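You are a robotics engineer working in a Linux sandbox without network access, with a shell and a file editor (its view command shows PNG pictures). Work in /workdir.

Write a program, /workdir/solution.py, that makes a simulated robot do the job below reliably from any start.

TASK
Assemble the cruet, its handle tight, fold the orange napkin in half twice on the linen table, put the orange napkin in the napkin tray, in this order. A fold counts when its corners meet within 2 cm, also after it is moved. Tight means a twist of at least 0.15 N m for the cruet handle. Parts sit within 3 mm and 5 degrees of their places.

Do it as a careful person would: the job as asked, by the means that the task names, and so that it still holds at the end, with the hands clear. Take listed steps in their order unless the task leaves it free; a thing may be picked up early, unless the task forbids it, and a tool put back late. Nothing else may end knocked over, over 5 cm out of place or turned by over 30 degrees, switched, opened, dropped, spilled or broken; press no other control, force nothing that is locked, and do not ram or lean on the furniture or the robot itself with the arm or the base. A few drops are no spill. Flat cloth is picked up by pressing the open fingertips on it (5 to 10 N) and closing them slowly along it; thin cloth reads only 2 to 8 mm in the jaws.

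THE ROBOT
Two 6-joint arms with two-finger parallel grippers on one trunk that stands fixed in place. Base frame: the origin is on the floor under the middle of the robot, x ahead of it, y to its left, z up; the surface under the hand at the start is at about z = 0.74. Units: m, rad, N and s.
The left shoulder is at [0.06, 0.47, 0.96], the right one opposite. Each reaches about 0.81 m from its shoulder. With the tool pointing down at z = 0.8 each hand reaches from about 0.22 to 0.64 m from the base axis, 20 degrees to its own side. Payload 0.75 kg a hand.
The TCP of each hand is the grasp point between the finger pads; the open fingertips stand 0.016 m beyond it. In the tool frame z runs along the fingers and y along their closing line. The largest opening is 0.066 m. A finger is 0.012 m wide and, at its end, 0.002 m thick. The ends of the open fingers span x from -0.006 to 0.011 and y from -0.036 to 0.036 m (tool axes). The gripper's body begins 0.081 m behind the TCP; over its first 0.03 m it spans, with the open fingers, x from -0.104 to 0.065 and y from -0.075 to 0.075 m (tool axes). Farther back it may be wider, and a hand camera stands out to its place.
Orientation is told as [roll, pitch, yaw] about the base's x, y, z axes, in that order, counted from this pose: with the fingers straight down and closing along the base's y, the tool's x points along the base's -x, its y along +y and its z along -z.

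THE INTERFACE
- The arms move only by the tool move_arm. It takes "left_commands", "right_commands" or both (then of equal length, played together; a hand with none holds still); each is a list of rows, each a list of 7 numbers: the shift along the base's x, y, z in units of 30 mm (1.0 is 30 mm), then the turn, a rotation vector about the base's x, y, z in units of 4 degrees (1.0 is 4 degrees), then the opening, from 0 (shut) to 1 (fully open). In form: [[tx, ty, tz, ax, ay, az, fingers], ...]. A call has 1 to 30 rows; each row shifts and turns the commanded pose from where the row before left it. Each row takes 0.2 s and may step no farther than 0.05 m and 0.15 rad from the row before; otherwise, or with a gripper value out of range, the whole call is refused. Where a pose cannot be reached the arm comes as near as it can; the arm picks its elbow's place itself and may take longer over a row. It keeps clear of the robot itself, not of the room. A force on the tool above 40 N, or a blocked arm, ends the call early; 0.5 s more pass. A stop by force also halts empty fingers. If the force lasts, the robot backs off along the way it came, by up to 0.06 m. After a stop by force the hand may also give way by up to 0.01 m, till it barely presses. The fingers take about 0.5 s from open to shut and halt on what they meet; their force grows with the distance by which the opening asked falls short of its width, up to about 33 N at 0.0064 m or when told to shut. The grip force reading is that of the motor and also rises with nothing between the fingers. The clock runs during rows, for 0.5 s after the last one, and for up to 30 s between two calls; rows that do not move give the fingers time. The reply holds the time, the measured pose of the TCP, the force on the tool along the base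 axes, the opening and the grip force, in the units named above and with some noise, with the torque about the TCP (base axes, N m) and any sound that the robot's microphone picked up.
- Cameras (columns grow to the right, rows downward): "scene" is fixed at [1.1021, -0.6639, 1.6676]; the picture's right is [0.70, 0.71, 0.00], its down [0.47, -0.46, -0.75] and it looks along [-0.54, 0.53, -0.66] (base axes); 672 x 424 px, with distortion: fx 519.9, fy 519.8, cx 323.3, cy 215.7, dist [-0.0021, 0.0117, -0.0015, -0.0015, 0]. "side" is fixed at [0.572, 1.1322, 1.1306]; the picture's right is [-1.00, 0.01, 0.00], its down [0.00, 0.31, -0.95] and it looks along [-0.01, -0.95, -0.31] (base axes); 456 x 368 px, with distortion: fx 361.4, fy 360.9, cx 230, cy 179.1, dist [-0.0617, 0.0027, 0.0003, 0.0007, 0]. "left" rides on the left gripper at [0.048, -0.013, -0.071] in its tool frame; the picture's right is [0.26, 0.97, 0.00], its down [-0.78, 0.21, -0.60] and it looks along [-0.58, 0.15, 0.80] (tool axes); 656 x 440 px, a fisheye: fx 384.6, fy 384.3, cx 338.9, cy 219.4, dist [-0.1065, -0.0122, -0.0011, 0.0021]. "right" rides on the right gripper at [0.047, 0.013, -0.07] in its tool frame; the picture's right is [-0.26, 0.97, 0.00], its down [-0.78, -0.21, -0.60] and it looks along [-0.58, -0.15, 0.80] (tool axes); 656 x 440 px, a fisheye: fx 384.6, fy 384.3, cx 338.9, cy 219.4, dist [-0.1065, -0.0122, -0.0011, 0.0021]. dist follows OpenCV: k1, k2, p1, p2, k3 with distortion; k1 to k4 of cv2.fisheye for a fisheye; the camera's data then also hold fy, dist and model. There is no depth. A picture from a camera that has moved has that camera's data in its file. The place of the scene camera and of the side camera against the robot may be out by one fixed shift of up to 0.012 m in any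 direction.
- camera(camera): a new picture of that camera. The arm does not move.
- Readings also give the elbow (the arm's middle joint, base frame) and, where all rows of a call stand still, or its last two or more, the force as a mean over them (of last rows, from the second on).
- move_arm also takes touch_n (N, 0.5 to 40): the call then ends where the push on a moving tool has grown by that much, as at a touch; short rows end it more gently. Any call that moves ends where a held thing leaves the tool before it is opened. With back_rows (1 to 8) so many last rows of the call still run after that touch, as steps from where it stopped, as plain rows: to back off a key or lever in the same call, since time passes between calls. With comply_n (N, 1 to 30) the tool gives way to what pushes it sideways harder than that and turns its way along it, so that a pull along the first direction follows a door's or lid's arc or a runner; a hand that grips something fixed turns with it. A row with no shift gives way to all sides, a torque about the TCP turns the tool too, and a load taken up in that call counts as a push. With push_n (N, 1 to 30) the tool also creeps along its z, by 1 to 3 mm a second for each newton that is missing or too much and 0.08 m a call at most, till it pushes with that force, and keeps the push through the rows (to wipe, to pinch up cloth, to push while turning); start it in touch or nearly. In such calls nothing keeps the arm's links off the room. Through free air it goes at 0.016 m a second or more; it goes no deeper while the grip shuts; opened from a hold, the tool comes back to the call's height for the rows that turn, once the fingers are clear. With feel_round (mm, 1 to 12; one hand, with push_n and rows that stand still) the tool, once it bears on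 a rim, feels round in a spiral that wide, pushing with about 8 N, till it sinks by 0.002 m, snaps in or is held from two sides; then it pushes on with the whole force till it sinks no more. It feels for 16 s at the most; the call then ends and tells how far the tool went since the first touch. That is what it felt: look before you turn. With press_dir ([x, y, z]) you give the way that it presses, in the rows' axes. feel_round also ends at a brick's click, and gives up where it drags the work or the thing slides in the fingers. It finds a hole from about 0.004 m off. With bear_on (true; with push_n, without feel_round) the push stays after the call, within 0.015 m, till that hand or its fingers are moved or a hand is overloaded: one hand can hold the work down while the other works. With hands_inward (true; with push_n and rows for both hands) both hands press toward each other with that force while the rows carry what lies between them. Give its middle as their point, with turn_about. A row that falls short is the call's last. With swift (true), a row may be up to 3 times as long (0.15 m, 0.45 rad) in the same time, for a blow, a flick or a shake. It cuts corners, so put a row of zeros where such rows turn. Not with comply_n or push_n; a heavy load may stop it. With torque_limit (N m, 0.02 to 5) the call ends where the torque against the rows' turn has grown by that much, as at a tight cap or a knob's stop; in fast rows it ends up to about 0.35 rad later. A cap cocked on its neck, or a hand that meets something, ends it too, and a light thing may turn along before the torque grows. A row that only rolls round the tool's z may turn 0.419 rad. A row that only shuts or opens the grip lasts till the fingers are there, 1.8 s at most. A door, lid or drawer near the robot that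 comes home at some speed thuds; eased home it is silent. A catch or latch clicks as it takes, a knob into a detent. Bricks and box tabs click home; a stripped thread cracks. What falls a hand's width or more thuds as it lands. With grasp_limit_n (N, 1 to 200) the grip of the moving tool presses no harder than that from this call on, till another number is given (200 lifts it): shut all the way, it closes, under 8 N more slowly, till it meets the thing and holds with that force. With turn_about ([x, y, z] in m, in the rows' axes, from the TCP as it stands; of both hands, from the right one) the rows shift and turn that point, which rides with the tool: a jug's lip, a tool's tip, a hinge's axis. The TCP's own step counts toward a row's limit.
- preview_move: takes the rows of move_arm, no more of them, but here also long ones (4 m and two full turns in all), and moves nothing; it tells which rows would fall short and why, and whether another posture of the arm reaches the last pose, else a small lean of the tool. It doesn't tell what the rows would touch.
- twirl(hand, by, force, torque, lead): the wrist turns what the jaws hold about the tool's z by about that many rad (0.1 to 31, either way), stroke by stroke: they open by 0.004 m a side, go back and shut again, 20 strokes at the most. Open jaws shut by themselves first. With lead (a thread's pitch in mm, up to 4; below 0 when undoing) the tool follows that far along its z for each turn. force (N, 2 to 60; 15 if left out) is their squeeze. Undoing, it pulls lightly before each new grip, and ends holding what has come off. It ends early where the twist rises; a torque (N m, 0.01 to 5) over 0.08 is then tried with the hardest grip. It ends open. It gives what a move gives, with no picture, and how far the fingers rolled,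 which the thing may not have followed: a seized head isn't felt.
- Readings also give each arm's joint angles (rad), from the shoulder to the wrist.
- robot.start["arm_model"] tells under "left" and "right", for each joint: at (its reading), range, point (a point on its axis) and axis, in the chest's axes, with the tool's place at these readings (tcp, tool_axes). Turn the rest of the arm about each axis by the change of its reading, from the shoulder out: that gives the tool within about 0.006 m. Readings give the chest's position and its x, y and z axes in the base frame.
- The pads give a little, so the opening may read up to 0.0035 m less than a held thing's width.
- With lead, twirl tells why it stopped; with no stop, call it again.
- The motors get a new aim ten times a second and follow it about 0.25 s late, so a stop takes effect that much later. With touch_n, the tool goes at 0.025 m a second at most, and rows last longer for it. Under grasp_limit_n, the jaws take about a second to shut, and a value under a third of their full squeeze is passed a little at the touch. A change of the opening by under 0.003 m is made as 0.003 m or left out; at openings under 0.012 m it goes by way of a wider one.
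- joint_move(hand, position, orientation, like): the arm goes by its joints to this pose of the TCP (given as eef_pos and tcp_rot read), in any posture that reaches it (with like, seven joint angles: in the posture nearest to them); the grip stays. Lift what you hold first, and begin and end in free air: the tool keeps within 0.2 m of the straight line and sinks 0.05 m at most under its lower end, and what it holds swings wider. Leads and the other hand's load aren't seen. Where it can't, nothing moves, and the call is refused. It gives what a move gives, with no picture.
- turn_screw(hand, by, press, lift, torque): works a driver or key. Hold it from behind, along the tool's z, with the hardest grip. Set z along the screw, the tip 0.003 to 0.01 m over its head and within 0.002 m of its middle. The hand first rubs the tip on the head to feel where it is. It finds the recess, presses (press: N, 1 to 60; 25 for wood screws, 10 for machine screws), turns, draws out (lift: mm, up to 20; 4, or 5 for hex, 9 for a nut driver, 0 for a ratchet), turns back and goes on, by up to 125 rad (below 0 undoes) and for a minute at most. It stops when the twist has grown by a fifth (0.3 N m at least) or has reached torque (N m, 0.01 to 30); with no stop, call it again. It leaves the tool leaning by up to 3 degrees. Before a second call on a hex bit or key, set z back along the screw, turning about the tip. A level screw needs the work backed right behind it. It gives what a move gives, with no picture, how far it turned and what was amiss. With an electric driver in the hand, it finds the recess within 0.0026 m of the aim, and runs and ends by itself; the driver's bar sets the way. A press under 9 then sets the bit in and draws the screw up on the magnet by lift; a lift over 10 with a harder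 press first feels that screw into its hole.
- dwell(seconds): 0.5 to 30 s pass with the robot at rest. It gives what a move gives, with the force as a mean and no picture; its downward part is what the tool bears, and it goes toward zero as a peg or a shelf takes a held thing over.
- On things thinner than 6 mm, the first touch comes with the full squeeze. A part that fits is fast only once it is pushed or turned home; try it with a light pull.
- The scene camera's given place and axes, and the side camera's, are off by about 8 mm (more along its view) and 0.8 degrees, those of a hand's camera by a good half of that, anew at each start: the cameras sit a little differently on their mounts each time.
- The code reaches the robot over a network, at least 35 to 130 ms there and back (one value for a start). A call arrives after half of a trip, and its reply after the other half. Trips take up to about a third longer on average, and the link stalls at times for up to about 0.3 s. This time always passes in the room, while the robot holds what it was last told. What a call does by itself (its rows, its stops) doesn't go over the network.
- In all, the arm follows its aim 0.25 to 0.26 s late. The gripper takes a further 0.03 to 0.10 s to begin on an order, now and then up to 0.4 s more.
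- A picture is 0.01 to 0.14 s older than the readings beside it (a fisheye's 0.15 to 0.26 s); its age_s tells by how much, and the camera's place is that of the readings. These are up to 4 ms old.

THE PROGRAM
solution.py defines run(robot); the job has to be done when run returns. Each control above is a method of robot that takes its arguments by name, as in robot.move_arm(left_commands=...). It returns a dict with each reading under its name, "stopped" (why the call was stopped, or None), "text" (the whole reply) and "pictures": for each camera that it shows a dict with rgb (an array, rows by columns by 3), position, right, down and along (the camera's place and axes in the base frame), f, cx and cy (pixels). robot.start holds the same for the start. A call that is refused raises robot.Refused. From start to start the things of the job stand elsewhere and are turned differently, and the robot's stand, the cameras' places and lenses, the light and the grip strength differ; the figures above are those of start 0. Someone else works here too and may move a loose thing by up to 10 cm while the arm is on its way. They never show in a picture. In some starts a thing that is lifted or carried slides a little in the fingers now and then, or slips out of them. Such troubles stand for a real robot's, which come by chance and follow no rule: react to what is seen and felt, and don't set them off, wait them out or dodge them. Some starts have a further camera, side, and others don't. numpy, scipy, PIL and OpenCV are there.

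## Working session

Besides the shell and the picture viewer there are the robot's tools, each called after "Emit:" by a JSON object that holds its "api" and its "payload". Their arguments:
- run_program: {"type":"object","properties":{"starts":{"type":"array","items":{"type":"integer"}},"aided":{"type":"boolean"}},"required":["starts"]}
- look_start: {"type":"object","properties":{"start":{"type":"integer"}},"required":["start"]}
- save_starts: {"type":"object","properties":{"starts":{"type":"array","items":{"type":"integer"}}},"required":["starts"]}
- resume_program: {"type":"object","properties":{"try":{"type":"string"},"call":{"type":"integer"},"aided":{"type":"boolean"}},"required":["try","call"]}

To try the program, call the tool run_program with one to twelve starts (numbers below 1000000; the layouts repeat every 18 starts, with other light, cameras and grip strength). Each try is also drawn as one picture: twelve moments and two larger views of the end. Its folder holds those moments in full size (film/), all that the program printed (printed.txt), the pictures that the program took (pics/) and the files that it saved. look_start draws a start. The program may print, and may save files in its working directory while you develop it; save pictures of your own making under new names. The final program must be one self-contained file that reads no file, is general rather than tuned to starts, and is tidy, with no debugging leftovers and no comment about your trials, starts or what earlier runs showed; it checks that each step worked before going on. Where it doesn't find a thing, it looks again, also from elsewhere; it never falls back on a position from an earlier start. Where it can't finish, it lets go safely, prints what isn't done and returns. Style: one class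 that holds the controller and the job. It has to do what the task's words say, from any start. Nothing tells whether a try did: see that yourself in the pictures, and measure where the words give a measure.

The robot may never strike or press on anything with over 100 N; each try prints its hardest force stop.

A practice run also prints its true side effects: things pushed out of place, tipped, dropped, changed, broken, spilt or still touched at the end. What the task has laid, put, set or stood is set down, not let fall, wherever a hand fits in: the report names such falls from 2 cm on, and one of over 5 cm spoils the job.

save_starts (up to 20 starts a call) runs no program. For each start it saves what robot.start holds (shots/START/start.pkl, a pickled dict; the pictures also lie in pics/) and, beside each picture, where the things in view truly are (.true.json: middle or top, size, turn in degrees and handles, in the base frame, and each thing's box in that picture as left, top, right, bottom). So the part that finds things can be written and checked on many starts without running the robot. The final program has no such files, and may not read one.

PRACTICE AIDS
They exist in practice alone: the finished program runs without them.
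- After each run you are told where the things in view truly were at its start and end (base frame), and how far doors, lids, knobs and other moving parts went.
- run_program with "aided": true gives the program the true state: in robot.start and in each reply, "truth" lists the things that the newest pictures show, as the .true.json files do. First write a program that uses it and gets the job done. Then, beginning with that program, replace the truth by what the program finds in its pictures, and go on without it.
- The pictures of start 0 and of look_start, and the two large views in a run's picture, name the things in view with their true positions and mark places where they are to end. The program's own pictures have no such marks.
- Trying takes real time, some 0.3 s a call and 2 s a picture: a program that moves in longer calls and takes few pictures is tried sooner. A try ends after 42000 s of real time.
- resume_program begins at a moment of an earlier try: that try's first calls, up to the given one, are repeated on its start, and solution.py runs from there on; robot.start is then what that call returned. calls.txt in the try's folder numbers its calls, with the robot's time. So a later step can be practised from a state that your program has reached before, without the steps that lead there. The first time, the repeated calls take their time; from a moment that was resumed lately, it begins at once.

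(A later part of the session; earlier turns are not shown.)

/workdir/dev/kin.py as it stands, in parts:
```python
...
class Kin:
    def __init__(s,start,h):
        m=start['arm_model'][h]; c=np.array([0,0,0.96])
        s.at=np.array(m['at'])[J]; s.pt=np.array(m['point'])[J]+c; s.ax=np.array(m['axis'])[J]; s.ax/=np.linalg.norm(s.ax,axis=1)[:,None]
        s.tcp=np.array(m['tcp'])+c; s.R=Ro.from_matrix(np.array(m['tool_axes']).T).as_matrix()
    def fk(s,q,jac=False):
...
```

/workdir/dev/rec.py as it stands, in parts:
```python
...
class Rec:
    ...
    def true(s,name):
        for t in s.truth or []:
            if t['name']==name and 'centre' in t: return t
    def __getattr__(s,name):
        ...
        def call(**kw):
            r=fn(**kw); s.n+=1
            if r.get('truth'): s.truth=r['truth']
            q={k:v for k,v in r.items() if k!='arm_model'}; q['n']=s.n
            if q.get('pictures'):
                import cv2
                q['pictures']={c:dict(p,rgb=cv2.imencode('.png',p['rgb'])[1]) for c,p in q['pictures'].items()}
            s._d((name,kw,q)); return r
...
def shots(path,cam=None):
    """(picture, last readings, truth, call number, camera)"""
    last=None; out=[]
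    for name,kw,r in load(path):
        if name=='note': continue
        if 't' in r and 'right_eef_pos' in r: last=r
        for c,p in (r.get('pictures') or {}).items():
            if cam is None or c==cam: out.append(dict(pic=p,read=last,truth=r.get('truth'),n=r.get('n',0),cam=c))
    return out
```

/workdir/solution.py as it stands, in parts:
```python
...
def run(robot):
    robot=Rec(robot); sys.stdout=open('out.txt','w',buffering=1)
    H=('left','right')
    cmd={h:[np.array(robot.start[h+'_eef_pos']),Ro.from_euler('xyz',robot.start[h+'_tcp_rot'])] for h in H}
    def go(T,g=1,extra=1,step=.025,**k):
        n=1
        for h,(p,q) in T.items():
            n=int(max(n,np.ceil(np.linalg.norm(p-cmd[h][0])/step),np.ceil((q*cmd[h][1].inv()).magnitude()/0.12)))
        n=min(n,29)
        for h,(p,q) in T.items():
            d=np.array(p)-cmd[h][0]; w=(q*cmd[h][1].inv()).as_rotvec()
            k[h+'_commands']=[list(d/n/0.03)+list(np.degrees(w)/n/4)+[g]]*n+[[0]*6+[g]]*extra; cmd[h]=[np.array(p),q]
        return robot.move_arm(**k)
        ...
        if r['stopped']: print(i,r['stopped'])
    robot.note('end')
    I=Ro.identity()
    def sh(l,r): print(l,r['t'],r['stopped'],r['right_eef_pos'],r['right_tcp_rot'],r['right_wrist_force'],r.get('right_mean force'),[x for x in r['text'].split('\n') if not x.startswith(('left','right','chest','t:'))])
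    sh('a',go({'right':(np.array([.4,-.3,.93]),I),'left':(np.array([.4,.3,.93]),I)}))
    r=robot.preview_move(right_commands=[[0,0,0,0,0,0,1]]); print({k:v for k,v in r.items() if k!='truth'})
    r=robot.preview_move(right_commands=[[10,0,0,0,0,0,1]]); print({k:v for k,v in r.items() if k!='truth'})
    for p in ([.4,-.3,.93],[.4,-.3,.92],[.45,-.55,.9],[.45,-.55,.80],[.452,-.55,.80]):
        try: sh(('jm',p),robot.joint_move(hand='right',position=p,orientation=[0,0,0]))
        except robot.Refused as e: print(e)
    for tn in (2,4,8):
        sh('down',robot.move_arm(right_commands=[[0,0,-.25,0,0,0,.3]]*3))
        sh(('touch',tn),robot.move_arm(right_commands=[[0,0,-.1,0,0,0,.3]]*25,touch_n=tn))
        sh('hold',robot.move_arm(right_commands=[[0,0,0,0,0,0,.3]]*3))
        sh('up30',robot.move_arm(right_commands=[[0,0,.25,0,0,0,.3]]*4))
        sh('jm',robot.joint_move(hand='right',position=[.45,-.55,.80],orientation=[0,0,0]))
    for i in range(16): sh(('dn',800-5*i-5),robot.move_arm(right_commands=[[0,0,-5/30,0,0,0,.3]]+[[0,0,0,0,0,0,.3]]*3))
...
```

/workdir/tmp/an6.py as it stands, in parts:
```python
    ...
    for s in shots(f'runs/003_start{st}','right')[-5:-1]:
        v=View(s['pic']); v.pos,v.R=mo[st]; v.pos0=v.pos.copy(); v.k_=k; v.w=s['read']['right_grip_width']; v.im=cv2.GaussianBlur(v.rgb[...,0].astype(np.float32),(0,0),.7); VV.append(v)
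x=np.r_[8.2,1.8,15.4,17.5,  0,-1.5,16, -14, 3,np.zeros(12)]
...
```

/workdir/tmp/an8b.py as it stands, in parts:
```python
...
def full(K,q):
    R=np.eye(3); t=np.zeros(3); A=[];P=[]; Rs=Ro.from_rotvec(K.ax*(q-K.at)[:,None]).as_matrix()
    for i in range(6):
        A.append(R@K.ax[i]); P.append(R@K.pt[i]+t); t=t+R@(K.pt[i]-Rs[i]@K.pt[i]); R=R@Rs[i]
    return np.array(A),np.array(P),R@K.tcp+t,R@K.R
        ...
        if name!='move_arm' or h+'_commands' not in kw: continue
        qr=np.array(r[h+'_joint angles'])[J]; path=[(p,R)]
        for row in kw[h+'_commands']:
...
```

```bash
cd /workdir
mkdir -p src; cat > src/10_head.py <<'E'
"""Assemble the cruet, fold the orange napkin twice and lay it in the napkin tray."""
from types import SimpleNamespace as Record

import cv2
import numpy as np
from scipy.optimize import least_squares
from scipy.spatial.transform import Rotation

HANDS = ("left", "right")
UP = np.array([0.0, 0.0, 1.0])
UPRIGHT = np.eye(3)
FINGERS_DOWN = np.diag([-1.0, 1.0, -1.0])
JOINTS = [0, 1, 3, 4, 5, 6]           # the readings that belong to real joints
OPENING = 0.066
TIP = 0.016                           # fingertips beyond the TCP
TABLE_Z = 0.74
TRAY_Z = TABLE_Z + 0.004              # floor of the cruet tray

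# A joint rests off its aim by its sag and its friction; both grow with gravity's lever (m).
SAG = np.array([0.0, 0.026, 0.018, 0.063, 0.040, 0.0])
FRICTION = np.array([0.0045, 0.001, 0.0, 0.0033, 0.0024, 0.0057])
FRICTION_BY_LEVER = np.array([0.0, 0.0154, 0.028, 0.058, 0.018, 0.0])

# Straight edges of a finger's silhouette and two convex blocks that cover it:
# tool frame, y counted outward from the pad.
FINGER_EDGES = np.array([[(15.48, 17.39, -20), (8.2, 1.69, 16)],
                         [(7.5, 0.07, 15.86), (-1, 0.07, 15.86)],
                         [(-1.62, 0.07, 15.86), (-15.74, 3.94, -25)]]) / 1000
FINGER_BLOCKS = np.array([
    [(8.5, 0, 16), (-2, 0, 16), (8.5, 2, 16), (-2, 2, 16),
     (20, 5, -42), (20, 28, -42), (-22, 5, -42), (-22, 28, -42)],
    [(-22, 5, -42), (-22, 30, -42), (28, 6, -45), (28, 32, -45),
     (28, 7, -64), (28, 32, -64), (-32, 8, -70), (-32, 45, -70)]]) / 1000


def turned_shape(solids, circles, rims=()):
    """A thing made of upright tubes (x, y, inner r, outer r, z0, z1) with circular edges (x, y, r, z)."""
    return Record(solids=np.array(solids) / 1000, circles=np.array([*rims, *circles]) / 1000, rims=len(rims))


def pot_shape(r):
    return turned_shape([(0, 0, 0, r, 0, 46), (0, 0, 0, 0.8 * r, 52, 58)],
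                        [(0, 0, 0.8 * r, 58), (0, 0, 0.8 * r, 52), (0, 0, r, 46)])


# grip_z: height of the fingertips on the part; seat: its place on the stand (m).
PARTS = {
    "column": Record(shape=turned_shape([(0, 0, 0, 10.3, 0, 55)], [(0, 0, 10.3, 55), (0, 0, 3.1, 55), (0, 0, 10.3, 0)]),
                     radius=0.0103, height=0.055, grip_z=0.036, seat=np.array([0, 0, 0.012]), colour="brown"),
    "handle": Record(shape=turned_shape([(0, 0, 0, 12.5, 20, 35.7), (0, 0, 0, 11, 0, 10.5), (0, 0, 0, 9, 36, 39)],
                                        [(0, 0, 12.5, 35.7), (0, 0, 12.5, 20), (0, 0, 11, 10.5), (0, 0, 11, 0)]),
                     radius=0.0125, height=0.041, grip_z=0.022, seat=np.array([0, 0, 0.067]), colour="gold"),
    "mustard": Record(shape=pot_shape(23.9), radius=0.024, height=0.062, grip_z=0.028,
                      seat=np.array([-0.0333, -0.0333, 0.012]), colour="gold"),
    "oregano": Record(shape=pot_shape(18.4), radius=0.0185, height=0.062, grip_z=0.028,
                      seat=np.array([-0.0333, 0.0333, 0.012]), colour="green"),
    "pepper": Record(shape=pot_shape(20.9), radius=0.021, height=0.062, grip_z=0.028,
                     seat=np.array([0.0333, 0.0333, 0.012]), colour="black"),
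    "salt": Record(shape=pot_shape(16), radius=0.016, height=0.062, grip_z=0.028,
                   seat=np.array([0.0333, -0.0333, 0.012]), colour="white"),
}
POTS = ("mustard", "oregano", "pepper", "salt")
RINGS = [(*PARTS[name].seat[:2] * 1000, PARTS[name].radius * 1000 + 4) for name in POTS]
RING_Z = 0.024
ROD_Z = 0.078
STAND_RADIUS = 0.0764
STAND = turned_shape(
    [(0, 0, 0, 76.4, 9, 12), (0, 0, 0, 2.8, 12, 76)] + [(x, y, r - 3.5, r, 12, 24) for x, y, r in RINGS],
    [(0, 0, 76.4, 12.3)] + [(x, y, r - inset, z) for x, y, r in RINGS for inset, z in ((3.5, 24), (0, 12.3), (3.5, 12))],
    [(x, y, r, 24) for x, y, r in RINGS])
BRASS = np.array([0.3, 0.7, -0.8])    # colour weights under which a ring's rim stands out


class Unfinished(Exception):
    """A step that could not be done."""


E
cat > src/20_geom.py <<'E'
def turn(vector):
    return cv2.Rodrigues(np.asarray(vector, float))[0]


def turn_vector(matrix):
    return Rotation.from_matrix(matrix).as_rotvec()


def norm(vector):
    return np.linalg.norm(vector, axis=-1)


def unit(vector):
    return vector / (norm(vector)[..., None] + 1e-12)


def at_height(point, z):
    return np.array([point[0], point[1], z])


def pointing_down(yaw):
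    return turn(UP * yaw) @ FINGERS_DOWN


def forward(arm, angles):
    """TCP, tool axes, joint axes and joint points at these joint angles."""
    spin, shift, axes, points = np.eye(3), np.zeros(3), [], []
    for axis, point, angle in zip(arm.axes, arm.points, angles - arm.rest):
        axes.append(spin @ axis)
        points.append(spin @ point + shift)
        step = turn(axis * angle)
        shift, spin = shift + spin @ (point - step @ point), spin @ step
    return spin @ arm.tcp + shift, spin @ arm.tool, np.array(axes), np.array(points)


def inverse(arm, pose, angles):
    """The joint angles near the given ones that bring the tool to a pose."""
    for _ in range(30):
        tcp, tool, axes, points = forward(arm, angles)
        error = np.r_[pose[0] - tcp, turn_vector(pose[1] @ tool.T)]
        if np.abs(error).max() < 1e-6:
            break
        slope = np.c_[np.cross(axes, tcp - points), axes].T
        angles = angles + np.clip(np.linalg.solve(slope.T @ slope + 1e-5 * np.eye(6), slope.T @ error), -0.2, 0.2)
    return angles


def joint_lead(arm, angles, senses):
    """How far each joint's aim has to lie beyond an angle that it approaches in the given sense."""
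    tcp, tool, axes, points = forward(arm, angles)

    def lever(mass):
        return (np.cross(mass - points, -UP) * axes).sum(1)

    load = (lever(tcp + tool @ [0.005, 0, -0.107]) + lever(points[4]) * [0, 0.33, 0.33, 0, 0, 0]
            + lever(points[2]) * [0, 1.24, 0, 0, 0, 0])
    return senses * (FRICTION + FRICTION_BY_LEVER * np.abs(load)) - SAG * load


def between(start, end, count):
    """Evenly spaced poses from just after start up to end."""
    spin = turn_vector(end[1] @ start[1].T)
    return [(start[0] + (end[0] - start[0]) * t, turn(spin * t) @ start[1]) for t in np.arange(1, count + 1) / count]


def project(view, points):
    """Pixels of points in space."""
    x, y, z = np.moveaxis((np.asarray(points) - view.place) @ view.axes, -1, 0)
    k = view.dist
    if view.fisheye:
        r = np.hypot(x, y) + 1e-12
        angle = np.minimum(np.arctan2(r, z), 1.4)
        gain = angle * np.polyval([k[3], k[2], k[1], k[0], 1], angle ** 2) / r
        return np.stack([x * gain, y * gain], -1) * view.focal + view.centre
    x, y = x / np.maximum(z, 1e-3), y / np.maximum(z, 1e-3)
    r2 = np.minimum(x * x + y * y, 2.0)
    gain = np.polyval([k[4], k[1], k[0], 1], r2)
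    return np.stack([x * gain + 2 * k[2] * x * y + k[3] * (r2 + 2 * x * x),
                     y * gain + 2 * k[3] * x * y + k[2] * (r2 + 2 * y * y)], -1) * view.focal + view.centre


def sample(image, pixels):
    """Image values at pixels; zero outside."""
    grid = np.clip(pixels, -9, 9999).astype(np.float32).reshape(-1, pixels.shape[-2], 2)
    return cv2.remap(image, grid, None, cv2.INTER_LINEAR).reshape(pixels.shape[:-1] + image.shape[2:])


def level_grid(centre, half, step):
    """Points of a level square, rows along x and columns along y."""
    ticks = np.arange(-half, half + step / 2, step)
    return np.stack(np.meshgrid(ticks, ticks, [0.0], indexing="ij"), -1)[:, :, 0] + centre


def unhidden(points, eye, solids):
    """Which points an eye above them sees past upright tubes."""
    slope = (eye - points)[:, :2] / np.maximum((eye - points)[:, 2:], 1e-4)
    seen = np.ones(len(points), bool)
    for x, y, inner, outer, z0, z1 in solids:
        low, high = np.maximum(z0 - points[:, 2], 0), z1 - points[:, 2]
        entry = points[:, :2] + slope * low[:, None] - (x, y)
        run = slope * (high - low)[:, None]
        nearest = norm(entry + run * np.clip(-(entry * run).sum(1) / (norm(run) ** 2 + 1e-14), 0, 1)[:, None])
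        farthest = np.maximum(norm(entry), norm(entry + run))
        seen &= ~((high > low + 1e-4) & (nearest < outer - 1e-4) & (farthest > inner + 1e-4))
    return seen


def outline(shape, eye):
    """Points, tangents and rim flags of the edges that a shape shows to an eye, all in the shape's frame."""
    rows = []
    for index, (x, y, r, z) in enumerate(shape.circles):
        a = np.linspace(0, 2 * np.pi, int(np.clip(r * 3500, 24, 100)), endpoint=False)
        rows.append(np.c_[x + r * np.cos(a), y + r * np.sin(a), z + 0 * a,
                          -np.sin(a), np.cos(a), 0 * a, 0 * a + (index < shape.rims)])
    for x, y, _, r, z0, z1 in shape.solids:
        toward = eye[:2] - (x, y)
        for side in (-1, 1):
            a = np.arctan2(toward[1], toward[0]) + side * np.arccos(min(1.0, r / (norm(toward) + 1e-9)))
            heights = np.arange(z0 + 0.002, z1 - 0.001, 0.002) if norm(toward) > 1.3 * r else []
            rows += [[(x + r * np.cos(a), y + r * np.sin(a), z, 0, 0, 1, 0)] for z in heights]
    rows = np.vstack(rows)
    rows = rows[unhidden(rows[:, :3], eye, shape.solids)]
    return rows[:, :3], rows[:, 3:6], rows[:, 6] > 0


def edge_normals(view, points, tangents):
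    pixels = project(view, points)
    along = unit(project(view, points + 1e-4 * unit(tangents)) - pixels)
    return pixels, np.stack([-along[..., 1], along[..., 0]], -1)


def find_edges(image, pixels, normals, reach, weights=None):
    """Offset along each normal to the best edge within reach, and its strength.

    Where a row of weights isn't zero, only a fall of that mix of colours counts as an edge."""
    steps = np.arange(-reach - 1, reach + 1.01, 0.5)
    profile = sample(image, pixels[:, None] + normals[:, None] * steps[:, None])
    change = profile[:, 2:] - profile[:, :-2]
    strength = norm(change)
    if weights is not None:
        fall = np.maximum(-(change * weights[:, None]).sum(2), 0)
        strength = np.where(weights.any(1)[:, None], fall, strength)
    before, here, after = strength[:, :-2], strength[:, 1:-1], strength[:, 2:]
    merit = (here >= after) * (here > before) * np.sqrt(here) * np.exp(-0.5 * (steps[2:-2] / (0.8 * reach)) ** 2)
    best = np.arange(len(pixels)), merit.argmax(1)
    fine = 0.25 * (before[best] - after[best]) / (before[best] - 2 * here[best] + after[best] - 1e-6)
    return steps[2:-2][best[1]] + np.clip(fine, -0.5, 0.5), here[best] * (merit[best] > 0)


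def fit_shape(view, shape, pose, spread, reaches, others=(), prior=None):
    """Lay a shape's edges on the picture's. spread: how far its place (3) and turn (3) may be from the prior."""
    place, axes = pose
    prior = prior or pose
    stiffness = np.diag(1 / np.square(spread))
    support, count = 0.0, 0
    for reach in reaches:
        local, tangents, rim = outline(shape, (view.place - place) @ axes)
        points = place + local @ axes.T
        pixels, normals = edge_normals(view, points, tangents @ axes.T)
        seen = (sample(view.free, pixels) > 0.99) & unhidden(points, view.place, others)
        count = seen.sum()
        if count < 15:
            return Record(place=place, axes=axes, support=0.0, count=count)
        local, pixels, normals = local[seen], pixels[seen], normals[seen]
        offsets, strength = find_edges(view.image, pixels, normals, reach, rim[seen, None] * BRASS)
        targets = pixels + normals * offsets[:, None]
        trust = np.clip((strength - 4) / 8, 0, 1) * np.where(rim[seen], max(1.0, reach / 2), 1.0)
        for _ in range(3):
            arms = local @ axes.T
            pixels = project(view, place + arms)
            miss = ((pixels - targets) * normals).sum(1)
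            slope = np.stack([((project(view, place + arms + 1e-5 * e) - pixels) * normals).sum(1) / 1e-5
                              for e in np.eye(3)], 1)
            slope = np.c_[slope, np.cross(arms, slope)]
            weight = trust / (1 + (4 * miss / reach) ** 2) / (0.5 * reach) ** 2
            drift = np.r_[place - prior[0], turn_vector(axes @ prior[1].T)]
            step = -np.linalg.solve(slope.T @ (slope * weight[:, None]) + stiffness,
                                    slope.T @ (weight * miss) + stiffness @ drift)
            place, axes = place + step[:3], turn(step[3:]) @ axes
        support = float(np.mean((np.abs(miss) < 1.0) * np.minimum(trust, 1)))
    return Record(place=place, axes=axes, support=support, count=count)


def circle_scores(view, grid, radii, width):
    """For each radius, how well a circle about each point of a level grid lies on edges of the picture."""
    step = grid[1, 0, 0] - grid[0, 0, 0]
    pixels = project(view, grid)
    flat = cv2.GaussianBlur(sample(view.image, pixels), (0, 0), 0.7)
    gx, gy = np.gradient(flat, axis=(0, 1))
    field = ((gx + 1j * gy) ** 2).sum(2)
    field *= cv2.erode(sample(view.free, pixels), np.ones((3, 3))) / (np.abs(field) + 60)
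    scores = []
    for radius in radii:
        spots = level_grid(np.zeros(3), step * np.ceil((radius + 3 * width) / step), step)
        spots = spots[..., 0] + 1j * spots[..., 1]
        band = np.exp(-0.5 * ((np.abs(spots) - radius) / width) ** 2)
        kernel = band / band.sum() * np.exp(2j * np.angle(spots))
        scores.append(sum(cv2.filter2D(np.ascontiguousarray(part(field)), -1, np.ascontiguousarray(part(kernel)),
                                       borderType=cv2.BORDER_CONSTANT) for part in (np.real, np.imag)))
    return scores


def peaks(score, count):
    """Indices of the highest local maxima of a map."""
    rows, columns = np.nonzero((score >= cv2.dilate(score, np.ones((7, 7)))) & (score > 0))
    order = np.argsort(-score[rows, columns])[:count]
    return list(zip(rows[order], columns[order]))


def coloured(rgb, colour):
    """Which pixels are of the named colour."""
    hsv = cv2.cvtColor(rgb.reshape(1, -1, 3).astype(np.float32) / 255, cv2.COLOR_RGB2HSV).reshape(rgb.shape)
    hue, saturation, value = np.moveaxis(hsv, -1, 0)
    hue = (hue + 60) % 360 - 60
    return {"gold": (hue > 25) & (hue < 65) & (saturation > 0.35),
            "green": (hue > 70) & (hue < 180) & (saturation > 0.25),
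            "brown": (hue > -25) & (hue < 36) & (saturation > 0.15) & (value < 0.85),
            "black": value < 0.4,
            "white": (saturation < 0.35) & (value > 0.35)}[colour]


E
cat > src/30_control.py <<'E'
class Job:
    """The controller of both arms and the steps of the job."""

    def __init__(self, robot):
        self.robot = robot
        self.reading = robot.start
        self.arms = {hand: self.arm_record(hand) for hand in HANDS}
        self.stand = None             # pose of the cruet stand
        self.places = {}              # foot of each part where it was last seen
        self.sightings = []           # joint angles with the stand's pose in the right camera
        self.held = None              # the part in the right hand and its pose in the tool frame

    # ---- Arms ----

    def arm_record(self, hand):
        start = self.robot.start
        model, chest = start["arm_model"][hand], np.array(start["chest position"])
        arm = Record(rest=np.array(model["at"])[JOINTS], points=np.array(model["point"])[JOINTS] + chest,
                     axes=unit(np.array(model["axis"])[JOINTS]), tcp=np.array(model["tcp"]) + chest,
                     tool=turn(turn_vector(np.array(model["tool_axes"]).T)),
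                     offsets=np.zeros(6), senses=np.zeros(6), aim=self.read_pose(hand), opening=OPENING)
        picture = start["pictures"][hand]
        tcp, tool = arm.aim
        arm.mount = (tool.T @ (picture["position"] - tcp), tool.T @ self.camera_axes(picture))
        return arm

    def read_pose(self, hand):
        return (np.array(self.reading[hand + "_eef_pos"]),
                Rotation.from_euler("xyz", self.reading[hand + "_tcp_rot"]).as_matrix() @ FINGERS_DOWN)

    def angles(self, hand):
        return inverse(self.arms[hand], self.read_pose(hand), np.array(self.reading[hand + "_joint angles"])[JOINTS])

    def pose(self, hand):
        """Where the tool truly is: the reading with the joints' offsets."""
        return forward(self.arms[hand], self.angles(hand) + self.arms[hand].offsets)[:2]

    def width(self, hand):
        return self.reading[hand + "_grip_width"]

    def upward_force(self, hand):
        return self.reading.get(hand + "_mean force", self.reading[hand + "_wrist_force"])[2]

    def send(self, aims, **options):
        """Play commanded poses as rows, and keep track of the pose that each hand is left aiming at."""
        for hand, poses in aims.items():
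            arm, rows = self.arms[hand], []
            for place, tool in poses:
                shift, spin = place - arm.aim[0], turn_vector(tool @ arm.aim[1].T)
                shift, spin = shift / max(1, norm(shift) / 0.049), spin / max(1, norm(spin) / 0.148)
                rows.append([*map(float, shift / 0.03), *map(float, spin / np.radians(4)), float(arm.opening / OPENING)])
                arm.aim = arm.aim[0] + shift, turn(spin) @ arm.aim[1]
            options[hand + "_commands"] = rows
        self.reading = self.robot.move_arm(**options)
        stopped = self.reading["stopped"]
        for hand in aims:
            arm, (place, tool) = self.arms[hand], self.read_pose(hand)
            if stopped and "row's line" in stopped:
                way = unit(aims[hand][-1][0] - aims[hand][0][0])
                arm.aim = arm.aim[0] + way * ((place - arm.aim[0]) @ way), arm.aim[1]
            elif stopped or "push_n" in options:
                arm.aim = place, tool
        return stopped

    def follow(self, paths, rest=1, **options):
        """Lead the hands through true poses, one a row, with their joints' sag and friction made up for."""
        aims = {}
        for hand, path in paths.items():
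            arm, angles, aims[hand] = self.arms[hand], self.angles(hand), []
            for pose in path:
                wanted = inverse(arm, pose, angles + arm.offsets) - arm.offsets
                arm.senses = np.clip(arm.senses + (wanted - angles) / 0.001, -1, 1)
                angles = wanted
                aims[hand].append(forward(arm, angles + joint_lead(arm, angles, arm.senses))[:2])
            aims[hand] += aims[hand][-1:] * rest
        for first in range(0, max(map(len, aims.values())), 30):
            stopped = self.send({hand: poses[first:first + 30] for hand, poses in aims.items()}, **options)
            if stopped:
                return stopped
        return None

    def move(self, *goals, step=0.025, **options):
        """Move in straight lines through goals, each a dict of a true pose for every hand that takes part."""
        paths = {hand: [self.pose(hand)] for hand in goals[0]}
        for goal in goals:
            count = max(max(norm(goal[hand][0] - path[-1][0]) / step,
                            norm(turn_vector(goal[hand][1] @ path[-1][1].T)) / 0.11) for hand, path in paths.items())
            for hand, path in paths.items():
                path += between(path[-1], goal[hand], int(count) + 1)
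        return self.follow({hand: path[1:] for hand, path in paths.items()}, **options)

    def stay(self, hands, rows, **options):
        return self.send({hand: [self.arms[hand].aim] * rows for hand in hands}, **options)

    def set_opening(self, hands, opening, rows=3, **options):
        for hand in hands:
            self.arms[hand].opening = min(opening, OPENING)
        return self.stay(hands, rows, **options)

    def reset_aim(self, hand):
        """In free air, give the arm an absolute aim, so that the commanded pose is known exactly."""
        place, tool = self.read_pose(hand)
        place = place + 0.01 * UP
        try:
            self.reading = self.robot.joint_move(hand=hand, position=place.tolist(),
                                                 orientation=list(self.reading[hand + "_tcp_rot"]),
                                                 like=list(self.reading[hand + "_joint angles"]))
        except self.robot.Refused:
            return
        self.arms[hand].aim = place, tool

    # ---- Cameras ----

    @staticmethod
    def camera_axes(picture):
        return turn(turn_vector(np.array([picture["right"], picture["down"], picture["along"]]).T))

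    def look(self, camera):
        """A new picture with its camera's true pose and a mask of the pixels that show the room."""
        picture = self.robot.camera(camera=camera)["pictures"][camera]
        rgb = np.asarray(picture["rgb"], np.float32)
        view = Record(rgb=rgb, image=cv2.GaussianBlur(255 * (rgb / 255) ** 0.75, (0, 0), 0.7),
                      focal=np.array([picture["f"], picture.get("fy", picture["f"])]),
                      centre=np.array([picture["cx"], picture["cy"]]), dist=np.array(picture.get("dist", [0.0] * 5)),
                      fisheye=picture.get("model") == "fisheye",
                      place=np.array(picture["position"]), axes=self.camera_axes(picture))
        free = np.zeros(rgb.shape[:2], np.float32)
        free[1:-1, 1:-1] = 1
        if camera in HANDS:
            view.place, view.axes = self.arms[camera].mount
            for side in (-1, 1):
                for block in (FINGER_BLOCKS + [0, self.width(camera) / 2, 0]) * [1, side, 1]:
                    cloud = np.linspace(block[:, None], block[None], 6).reshape(-1, 3)
                    cv2.fillConvexPoly(free, cv2.convexHull(project(view, cloud).astype(np.int32)), 0)
            tcp, tool = self.pose(camera)
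            view.place, view.axes = tcp + tool @ view.place, tool @ view.axes
        view.free = cv2.erode(free, np.ones((7, 7)))
        return view

    def calibrate_camera(self, hand):
        """Find the hand camera's place on the tool from the dark fingers' edges; returns the share that fits."""
        arm, view = self.arms[hand], self.look(hand)
        view.place, view.axes = arm.mount
        points, tangents = [], []
        for side in (-1, 1):
            for start, end in (FINGER_EDGES + [0, self.width(hand) / 2, 0]) * [1, side, 1]:
                points.append(np.linspace(start, end, 22)[1:-1])
                tangents.append(np.tile((end - start) * side, (20, 1)))
        points, tangents = np.vstack(points), np.vstack(tangents)
        normals = edge_normals(view, points, tangents)[1]
        ticks = np.arange(-0.016, 0.0161, 0.001)
        shifts = np.stack(np.meshgrid(ticks, ticks[4:-4], ticks), -1).reshape(-1, 1, 3)
        pixels = project(view, points[::3] - shifts)
        light = np.log(cv2.GaussianBlur(view.rgb.max(2), (0, 0), 1.5) + 20)
        contrast = sample(light, pixels + 4 * normals[::3]) - sample(light, pixels - 4 * normals[::3])
        shift = shifts[np.clip(contrast, -0.8, 0.8).sum(1).argmax(), 0]
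        for reach in (6, 3, 2):
            pixels, normals = edge_normals(view, points - shift, tangents)
            offsets, strength = find_edges(view.image, pixels, normals, reach, np.full((len(pixels), 3), -0.5))
            targets, good = pixels + normals * offsets[:, None], strength > 10
            fit = least_squares(lambda s: ((project(view, points - s) - targets) * normals).sum(1) * good, shift,
                                loss="soft_l1", f_scale=0.4, x_scale=0.001)
            shift = fit.x
        share = np.mean(good & (np.abs(fit.fun) < 1.2))
        if share > 0.6:
            arm.mount = arm.mount[0] + shift, arm.mount[1]
        return share

E
cat > src/40_see.py <<'E'
    # ---- Seeing the cruet ----

    def solids(self, but=None):
        """The tubes that make up everything known on the cruet tray, in the base frame."""
        things = [(PARTS[name].shape, place, UPRIGHT) for name, place in self.places.items() if name != but]
        if self.stand and but != "stand":
            things.append((STAND, *self.stand))
        return [(*(place + axes @ [x, y, 0])[:2], inner, outer + 0.001, z0 + place[2], z1 + place[2])
                for shape, place, axes in things for x, y, inner, outer, z0, z1 in shape.solids]

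    def search_stand(self, view, near, spread):
        """Search a picture for the stand's four rings and fit the whole stand to it."""
        grid = level_grid(at_height(near, TRAY_Z + RING_Z), 0.24, 0.001)
        scores = circle_scores(view, grid, [PARTS[name].radius + 0.002 for name in POTS], 0.0015)
        scores = [cv2.dilate(score, np.ones((5, 5))) for score in scores]
        guesses = []
        for yaw in np.radians(np.arange(0, 360, 5)):
            spots = [np.round(turn(UP * yaw) @ PARTS[name].seat / 0.001).astype(int)[:2] for name in POTS]
            total = sum(np.roll(score, -spot, (0, 1)) for score, spot in zip(scores, spots))
            total = cv2.blur(total, (3, 3))
            best = np.unravel_index(total.argmax(), total.shape)
            guesses.append((total[best], yaw, at_height(grid[best], TRAY_Z)))
        guesses = [g for i, g in enumerate(guesses) if g[0] >= max(guesses[i - 1][0], guesses[(i + 1) % 72][0])]
        fits = [fit_shape(view, STAND, (place, turn(UP * yaw)), spread, (8, 6, 6, 4, 3, 2), self.solids("stand"))
                for _, yaw, place in sorted(guesses, key=lambda g: -g[0])[:4]]
        return max(fits, key=lambda fit: fit.support)

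    def colour_share(self, view, name, fit, others):
        """How much of a fitted part shows the colours that it should."""
        part = PARTS[name]
        _, _, radius, z = part.shape.circles[0]
        patches = [(part.colour, 0.65 * radius, z + 0.003 * (name == "handle"))]
        if name in POTS:
            patches = [("white", 0.7 * radius, z + 0.002), (part.colour, 0.93 * part.radius, 0.048)]
        shares = []
        for colour, r, z in patches:
            a = np.linspace(0, 2 * np.pi, 40, endpoint=False)
            local = np.c_[r * np.cos(a), r * np.sin(a), z + 0 * a]
            if name in POTS:
                local = local[unhidden(local, (view.place - fit.place) @ fit.axes, part.shape.solids)]
            points = fit.place + local @ fit.axes.T
            pixels = project(view, points)
            seen = (sample(view.free, pixels) > 0.99) & unhidden(points, view.place, others)
            shares.append(coloured(sample(view.rgb, pixels), colour)[seen].mean() if seen.sum() > 3 else 0.0)
        return min(shares)

    def search_part(self, view, name, near, half):
        """The best match for an upright part whose foot lies within half of near, or None."""
        part, others = PARTS[name], self.solids(name)
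        _, _, radius, z = part.shape.circles[0]
        grid = level_grid(near + UP * z, half + 0.025, 0.001)
        score = circle_scores(view, grid, [radius], 0.001)[0]
        score[np.abs(grid - near)[..., :2].max(2) > half] = 0
        fits = []
        for peak in peaks(score, 4 if half < 0.03 else 14):
            fit = fit_shape(view, part.shape, (grid[peak] - UP * z, UPRIGHT), [0.01, 0.01, 0.001, 1e-3, 1e-3, 1e-3],
                            (4, 3, 2), others)
            fit.colour = self.colour_share(view, name, fit, others)
            fit.merit = fit.support * min(1.0, fit.colour / 0.6) * min(1.0, fit.count / 60)
            fits.append(fit)
        return max(fits, key=lambda fit: fit.merit, default=None)

E
cat > build.sh <<'E'
#!/bin/bash
cd /workdir; cat src/*.py > job.py; python3 -c "import ast;ast.parse(open('job.py').read())"
E
chmod +x build.sh; ./build.sh
cat > dev/off.py <<'E'
"""offline: Job fed from recorded pictures"""
import sys; sys.path[:0]=['/workdir/dev','/workdir']
from rec import *; from mont import *; from job import *; import job, json, time
np.set_printoptions(precision=1,suppress=True,linewidth=200,sign=' ',floatmode='fixed')
FULL=dict(column='cruet column',handle='cruet handle',mustard='mustard pot',oregano='oregano pot',pepper='pepper pot',salt='salt pot',stand='cruet stand')
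class Fake:
    def __init__(s,start): s.start=start; s.pic=None
    def camera(s,camera): return {'pictures':{camera:s.pic or s.start['pictures'][camera]}}
def feed(j,s): j.robot.pic=s['pic']; j.reading=s['read']
def tru(truth,name):
    for t in truth:
        if t['name']==FULL.get(name,name) and 'centre' in t: return t
def foot(truth,name):
    t=tru(truth,name); return at_height(t['centre'],t['foot_top_z'][0])
def overlay(view,items,k=1):
    im=cv2.resize(view.rgb[...,::-1].astype(np.uint8),None,fx=k,fy=k,interpolation=cv2.INTER_CUBIC)
    for shape,place,axes in items:
        P=outline(shape,(view.place-place)@axes)[0]
        for u in project(view,place+P@axes.T): cv2.circle(im,tuple(np.round(((u+.5)*k-.5)*8).astype(int)),5,(255,255,0),-1,cv2.LINE_AA,3)
    return im
E
cat > tmp/t1.py <<'E'
import sys; sys.path[:0]=['/workdir/dev']
from off import *
for st in range(18):
    s0=pickle.load(open(f'shots/{st}/start.pkl','rb')); T=json.load(open(f'shots/{st}/pics/000_scene.true.json'))['things']
    j=Job(Fake(s0)); o=[]
    t=time.time()
    for h in HANDS:
        m=j.arms[h].mount[0]; sh=j.calibrate_camera(h); o.append('%.2f %s'%(sh,(j.arms[h].mount[0]-m)*1000))
    v=j.look('right'); f=j.search_stand(v,np.array([.45,-.36,0]),[.02,.02,.01,.06,.06,.2])
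    # true camera pose from the stand
    v.place=foot(T,'stand')+f.axes.T@(v.place-f.place); v.axes=f.axes.T@v.axes; j.stand=(foot(T,'stand'),UPRIGHT)
    p=[]
    for n in PARTS:
        g=j.search_part(v,n,foot(T,'stand'),.2); p.append('%s %.2f/%.1f/%.0f'%(n[:3],g.support,g.colour,norm(g.place-foot(T,n))*1000))
    print(st,*o,'%.2f'%f.support,np.degrees(turn_vector(f.axes)),*p,'%.1fs'%(time.time()-t))
E
python3 tmp/t1.py
```

```text
0 1.00 [-4.9 -4.0  5.2] 0.91 [ 7.0  0.5 -9.6] 0.86 [ 2.5 -0.2 -2.0] col 0.95/1.0/1 han 0.81/0.8/1 mus 0.84/0.9/1 ore 0.54/0.0/117 pep 0.79/0.8/0 sal 0.37/0.7/5 1.8s
1 1.00 [  5.5  -1.5 -11.2] 0.93 [ 9.1 -0.3 -7.5] 0.86 [ 2.1 -0.9  2.2] col 0.90/1.0/1 han 0.71/0.9/1 mus 0.87/0.9/1 ore 0.79/0.8/1 pep 0.77/0.9/1 sal 0.43/0.8/5 1.6s
2 0.98 [ 9.7 -1.9 -8.9] 0.98 [ 5.6 -1.3 -0.9] 0.87 [ 0.8 -1.4  2.1] col 0.40/0.7/56 han 0.88/0.7/1 mus 0.83/0.8/1 ore 0.47/0.0/163 pep 0.68/0.8/1 sal 0.85/1.0/1 1.8s
3 1.00 [-5.1 -2.6  3.3] 0.82 [-4.9 -0.4  1.0] 0.92 [ 1.8  3.4 -3.1] col 0.92/1.0/1 han 0.81/0.8/0 mus 0.29/0.3/208 ore 0.75/0.8/1 pep 0.47/0.7/133 sal 0.51/0.4/195 1.6s
4 1.00 [-3.3  3.2  9.5] 0.98 [-2.5  0.3 -2.2] 0.78 [ 0.3  2.3 -3.0] col 0.89/1.0/2 han 0.71/0.8/1 mus 0.80/0.9/2 ore 0.47/0.0/158 pep 0.67/0.9/1 sal 0.46/1.0/1 1.7s
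5 1.00 [ 1.6  0.8 -1.3] 0.98 [-4.1 -2.9  8.7] 0.74 [ 0.6  2.1 -1.7] col 0.71/1.0/1 han 0.69/0.8/1 mus 0.78/0.8/1 ore 0.66/0.8/1 pep 0.36/0.6/150 sal 0.37/0.5/152 1.6s
6 0.98 [-4.1 -3.9  2.8] 1.00 [-0.4 -2.7 -0.8] 0.91 [-4.4 -2.4  0.4] col 0.98/1.0/1 han 0.80/0.9/0 mus 0.82/0.8/1 ore 0.85/0.8/0 pep 0.46/0.7/133 sal 0.57/0.5/196 1.7s
7 1.00 [-0.2 -1.2 -1.8] 0.78 [ 3.9 -0.1  2.7] 0.85 [ 0.9 -1.5  2.2] col 0.97/1.0/1 han 0.78/0.8/0 mus 0.39/0.3/6 ore 0.84/0.8/1 pep 0.49/0.8/134 sal 0.66/0.4/173 1.7s
8 0.99 [-1.2 -2.5 -5.4] 0.88 [-6.8  0.9  2.2] 0.81 [ 4.0  2.9  2.5] col 0.95/1.0/1 han 0.74/0.9/1 mus 0.27/0.8/167 ore 0.70/0.6/1 pep 0.48/0.8/133 sal 0.33/0.6/198 1.7s
9 0.83 [ 1.2 -3.1 -5.4] 0.80 [-2.2 -2.1 -6.9] 0.85 [ 0.1 -1.1  2.8] col 0.94/1.0/1 han 0.84/0.8/0 mus 0.35/0.4/185 ore 0.71/0.7/1 pep 0.38/1.0/137 sal 0.52/0.5/195 1.8s
10 0.99 [ 3.5  1.1 -0.6] 0.85 [-3.5 -0.3  5.2] 0.83 [ 1.7  1.1  1.0] col 0.82/1.0/1 han 0.80/0.9/1 mus 0.81/0.9/1 ore 0.45/0.0/163 pep 0.70/0.8/1 sal 0.79/0.9/1 1.7s
11 0.98 [-0.1 -0.5  5.4] 0.67 [-3.2  2.0 -1.1] 0.92 [-2.0 -1.3  0.0] col 0.92/1.0/1 han 0.82/0.8/1 mus 0.85/0.9/0 ore 0.76/0.9/1 pep 0.72/0.9/1 sal 0.46/0.5/65 1.8s
12 1.00 [ 3.3  2.9  3.6] 0.99 [-0.1 -9.0 -4.3] 0.87 [-1.1 -0.9 -0.1] col 0.31/1.0/119 han 0.80/0.9/1 mus 0.85/0.9/1 ore 0.88/0.9/1 pep 0.78/0.8/0 sal 0.57/0.7/68 1.6s
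13 0.65 [-4.1  1.4  5.5] 0.95 [ 0.2  5.1 -0.1] 0.88 [ 1.4  1.4  1.7] col 0.95/1.0/1 han 0.78/0.8/1 mus 0.85/0.9/1 ore 0.82/0.8/1 pep 0.83/0.8/1 sal 0.76/1.0/0 1.7s
14 1.00 [ 3.0  0.6 -3.1] 0.96 [ 0.2 -0.7 -1.2] 0.86 [-2.4  2.1 -2.4] col 0.80/1.0/1 han 0.75/0.8/1 mus 0.31/0.1/199 ore 0.76/0.8/0 pep 0.48/0.6/156 sal 0.48/0.3/193 1.7s
15 0.68 [ 4.6  0.8 -1.2] 0.80 [10.1  1.2 -5.2] 0.92 [-0.4 -0.6 -2.9] col 0.96/1.0/1 han 0.72/1.0/1 mus 0.88/0.9/1 ore 0.84/0.9/0 pep 0.83/1.0/0 sal 0.53/0.5/144 1.7s
16 1.00 [-3.4  6.6  6.5] 0.95 [ 0.2 -1.6 -4.0] 0.83 [-4.0 -1.4  0.4] col 0.97/1.0/1 han 0.74/0.9/1 mus 0.78/0.7/1 ore 0.75/0.8/1 pep 0.48/0.8/132 sal 0.43/0.8/155 1.6s
17 0.98 [-7.8  2.0  0.4] 0.98 [-5.4 -1.7 10.9] 0.89 [ 3.1  2.6  0.0] col 0.90/1.0/1 han 0.85/0.8/1 mus 0.89/0.9/1 ore 0.80/0.8/1 pep 0.86/0.8/0 sal 0.41/0.7/4 1.7s
```

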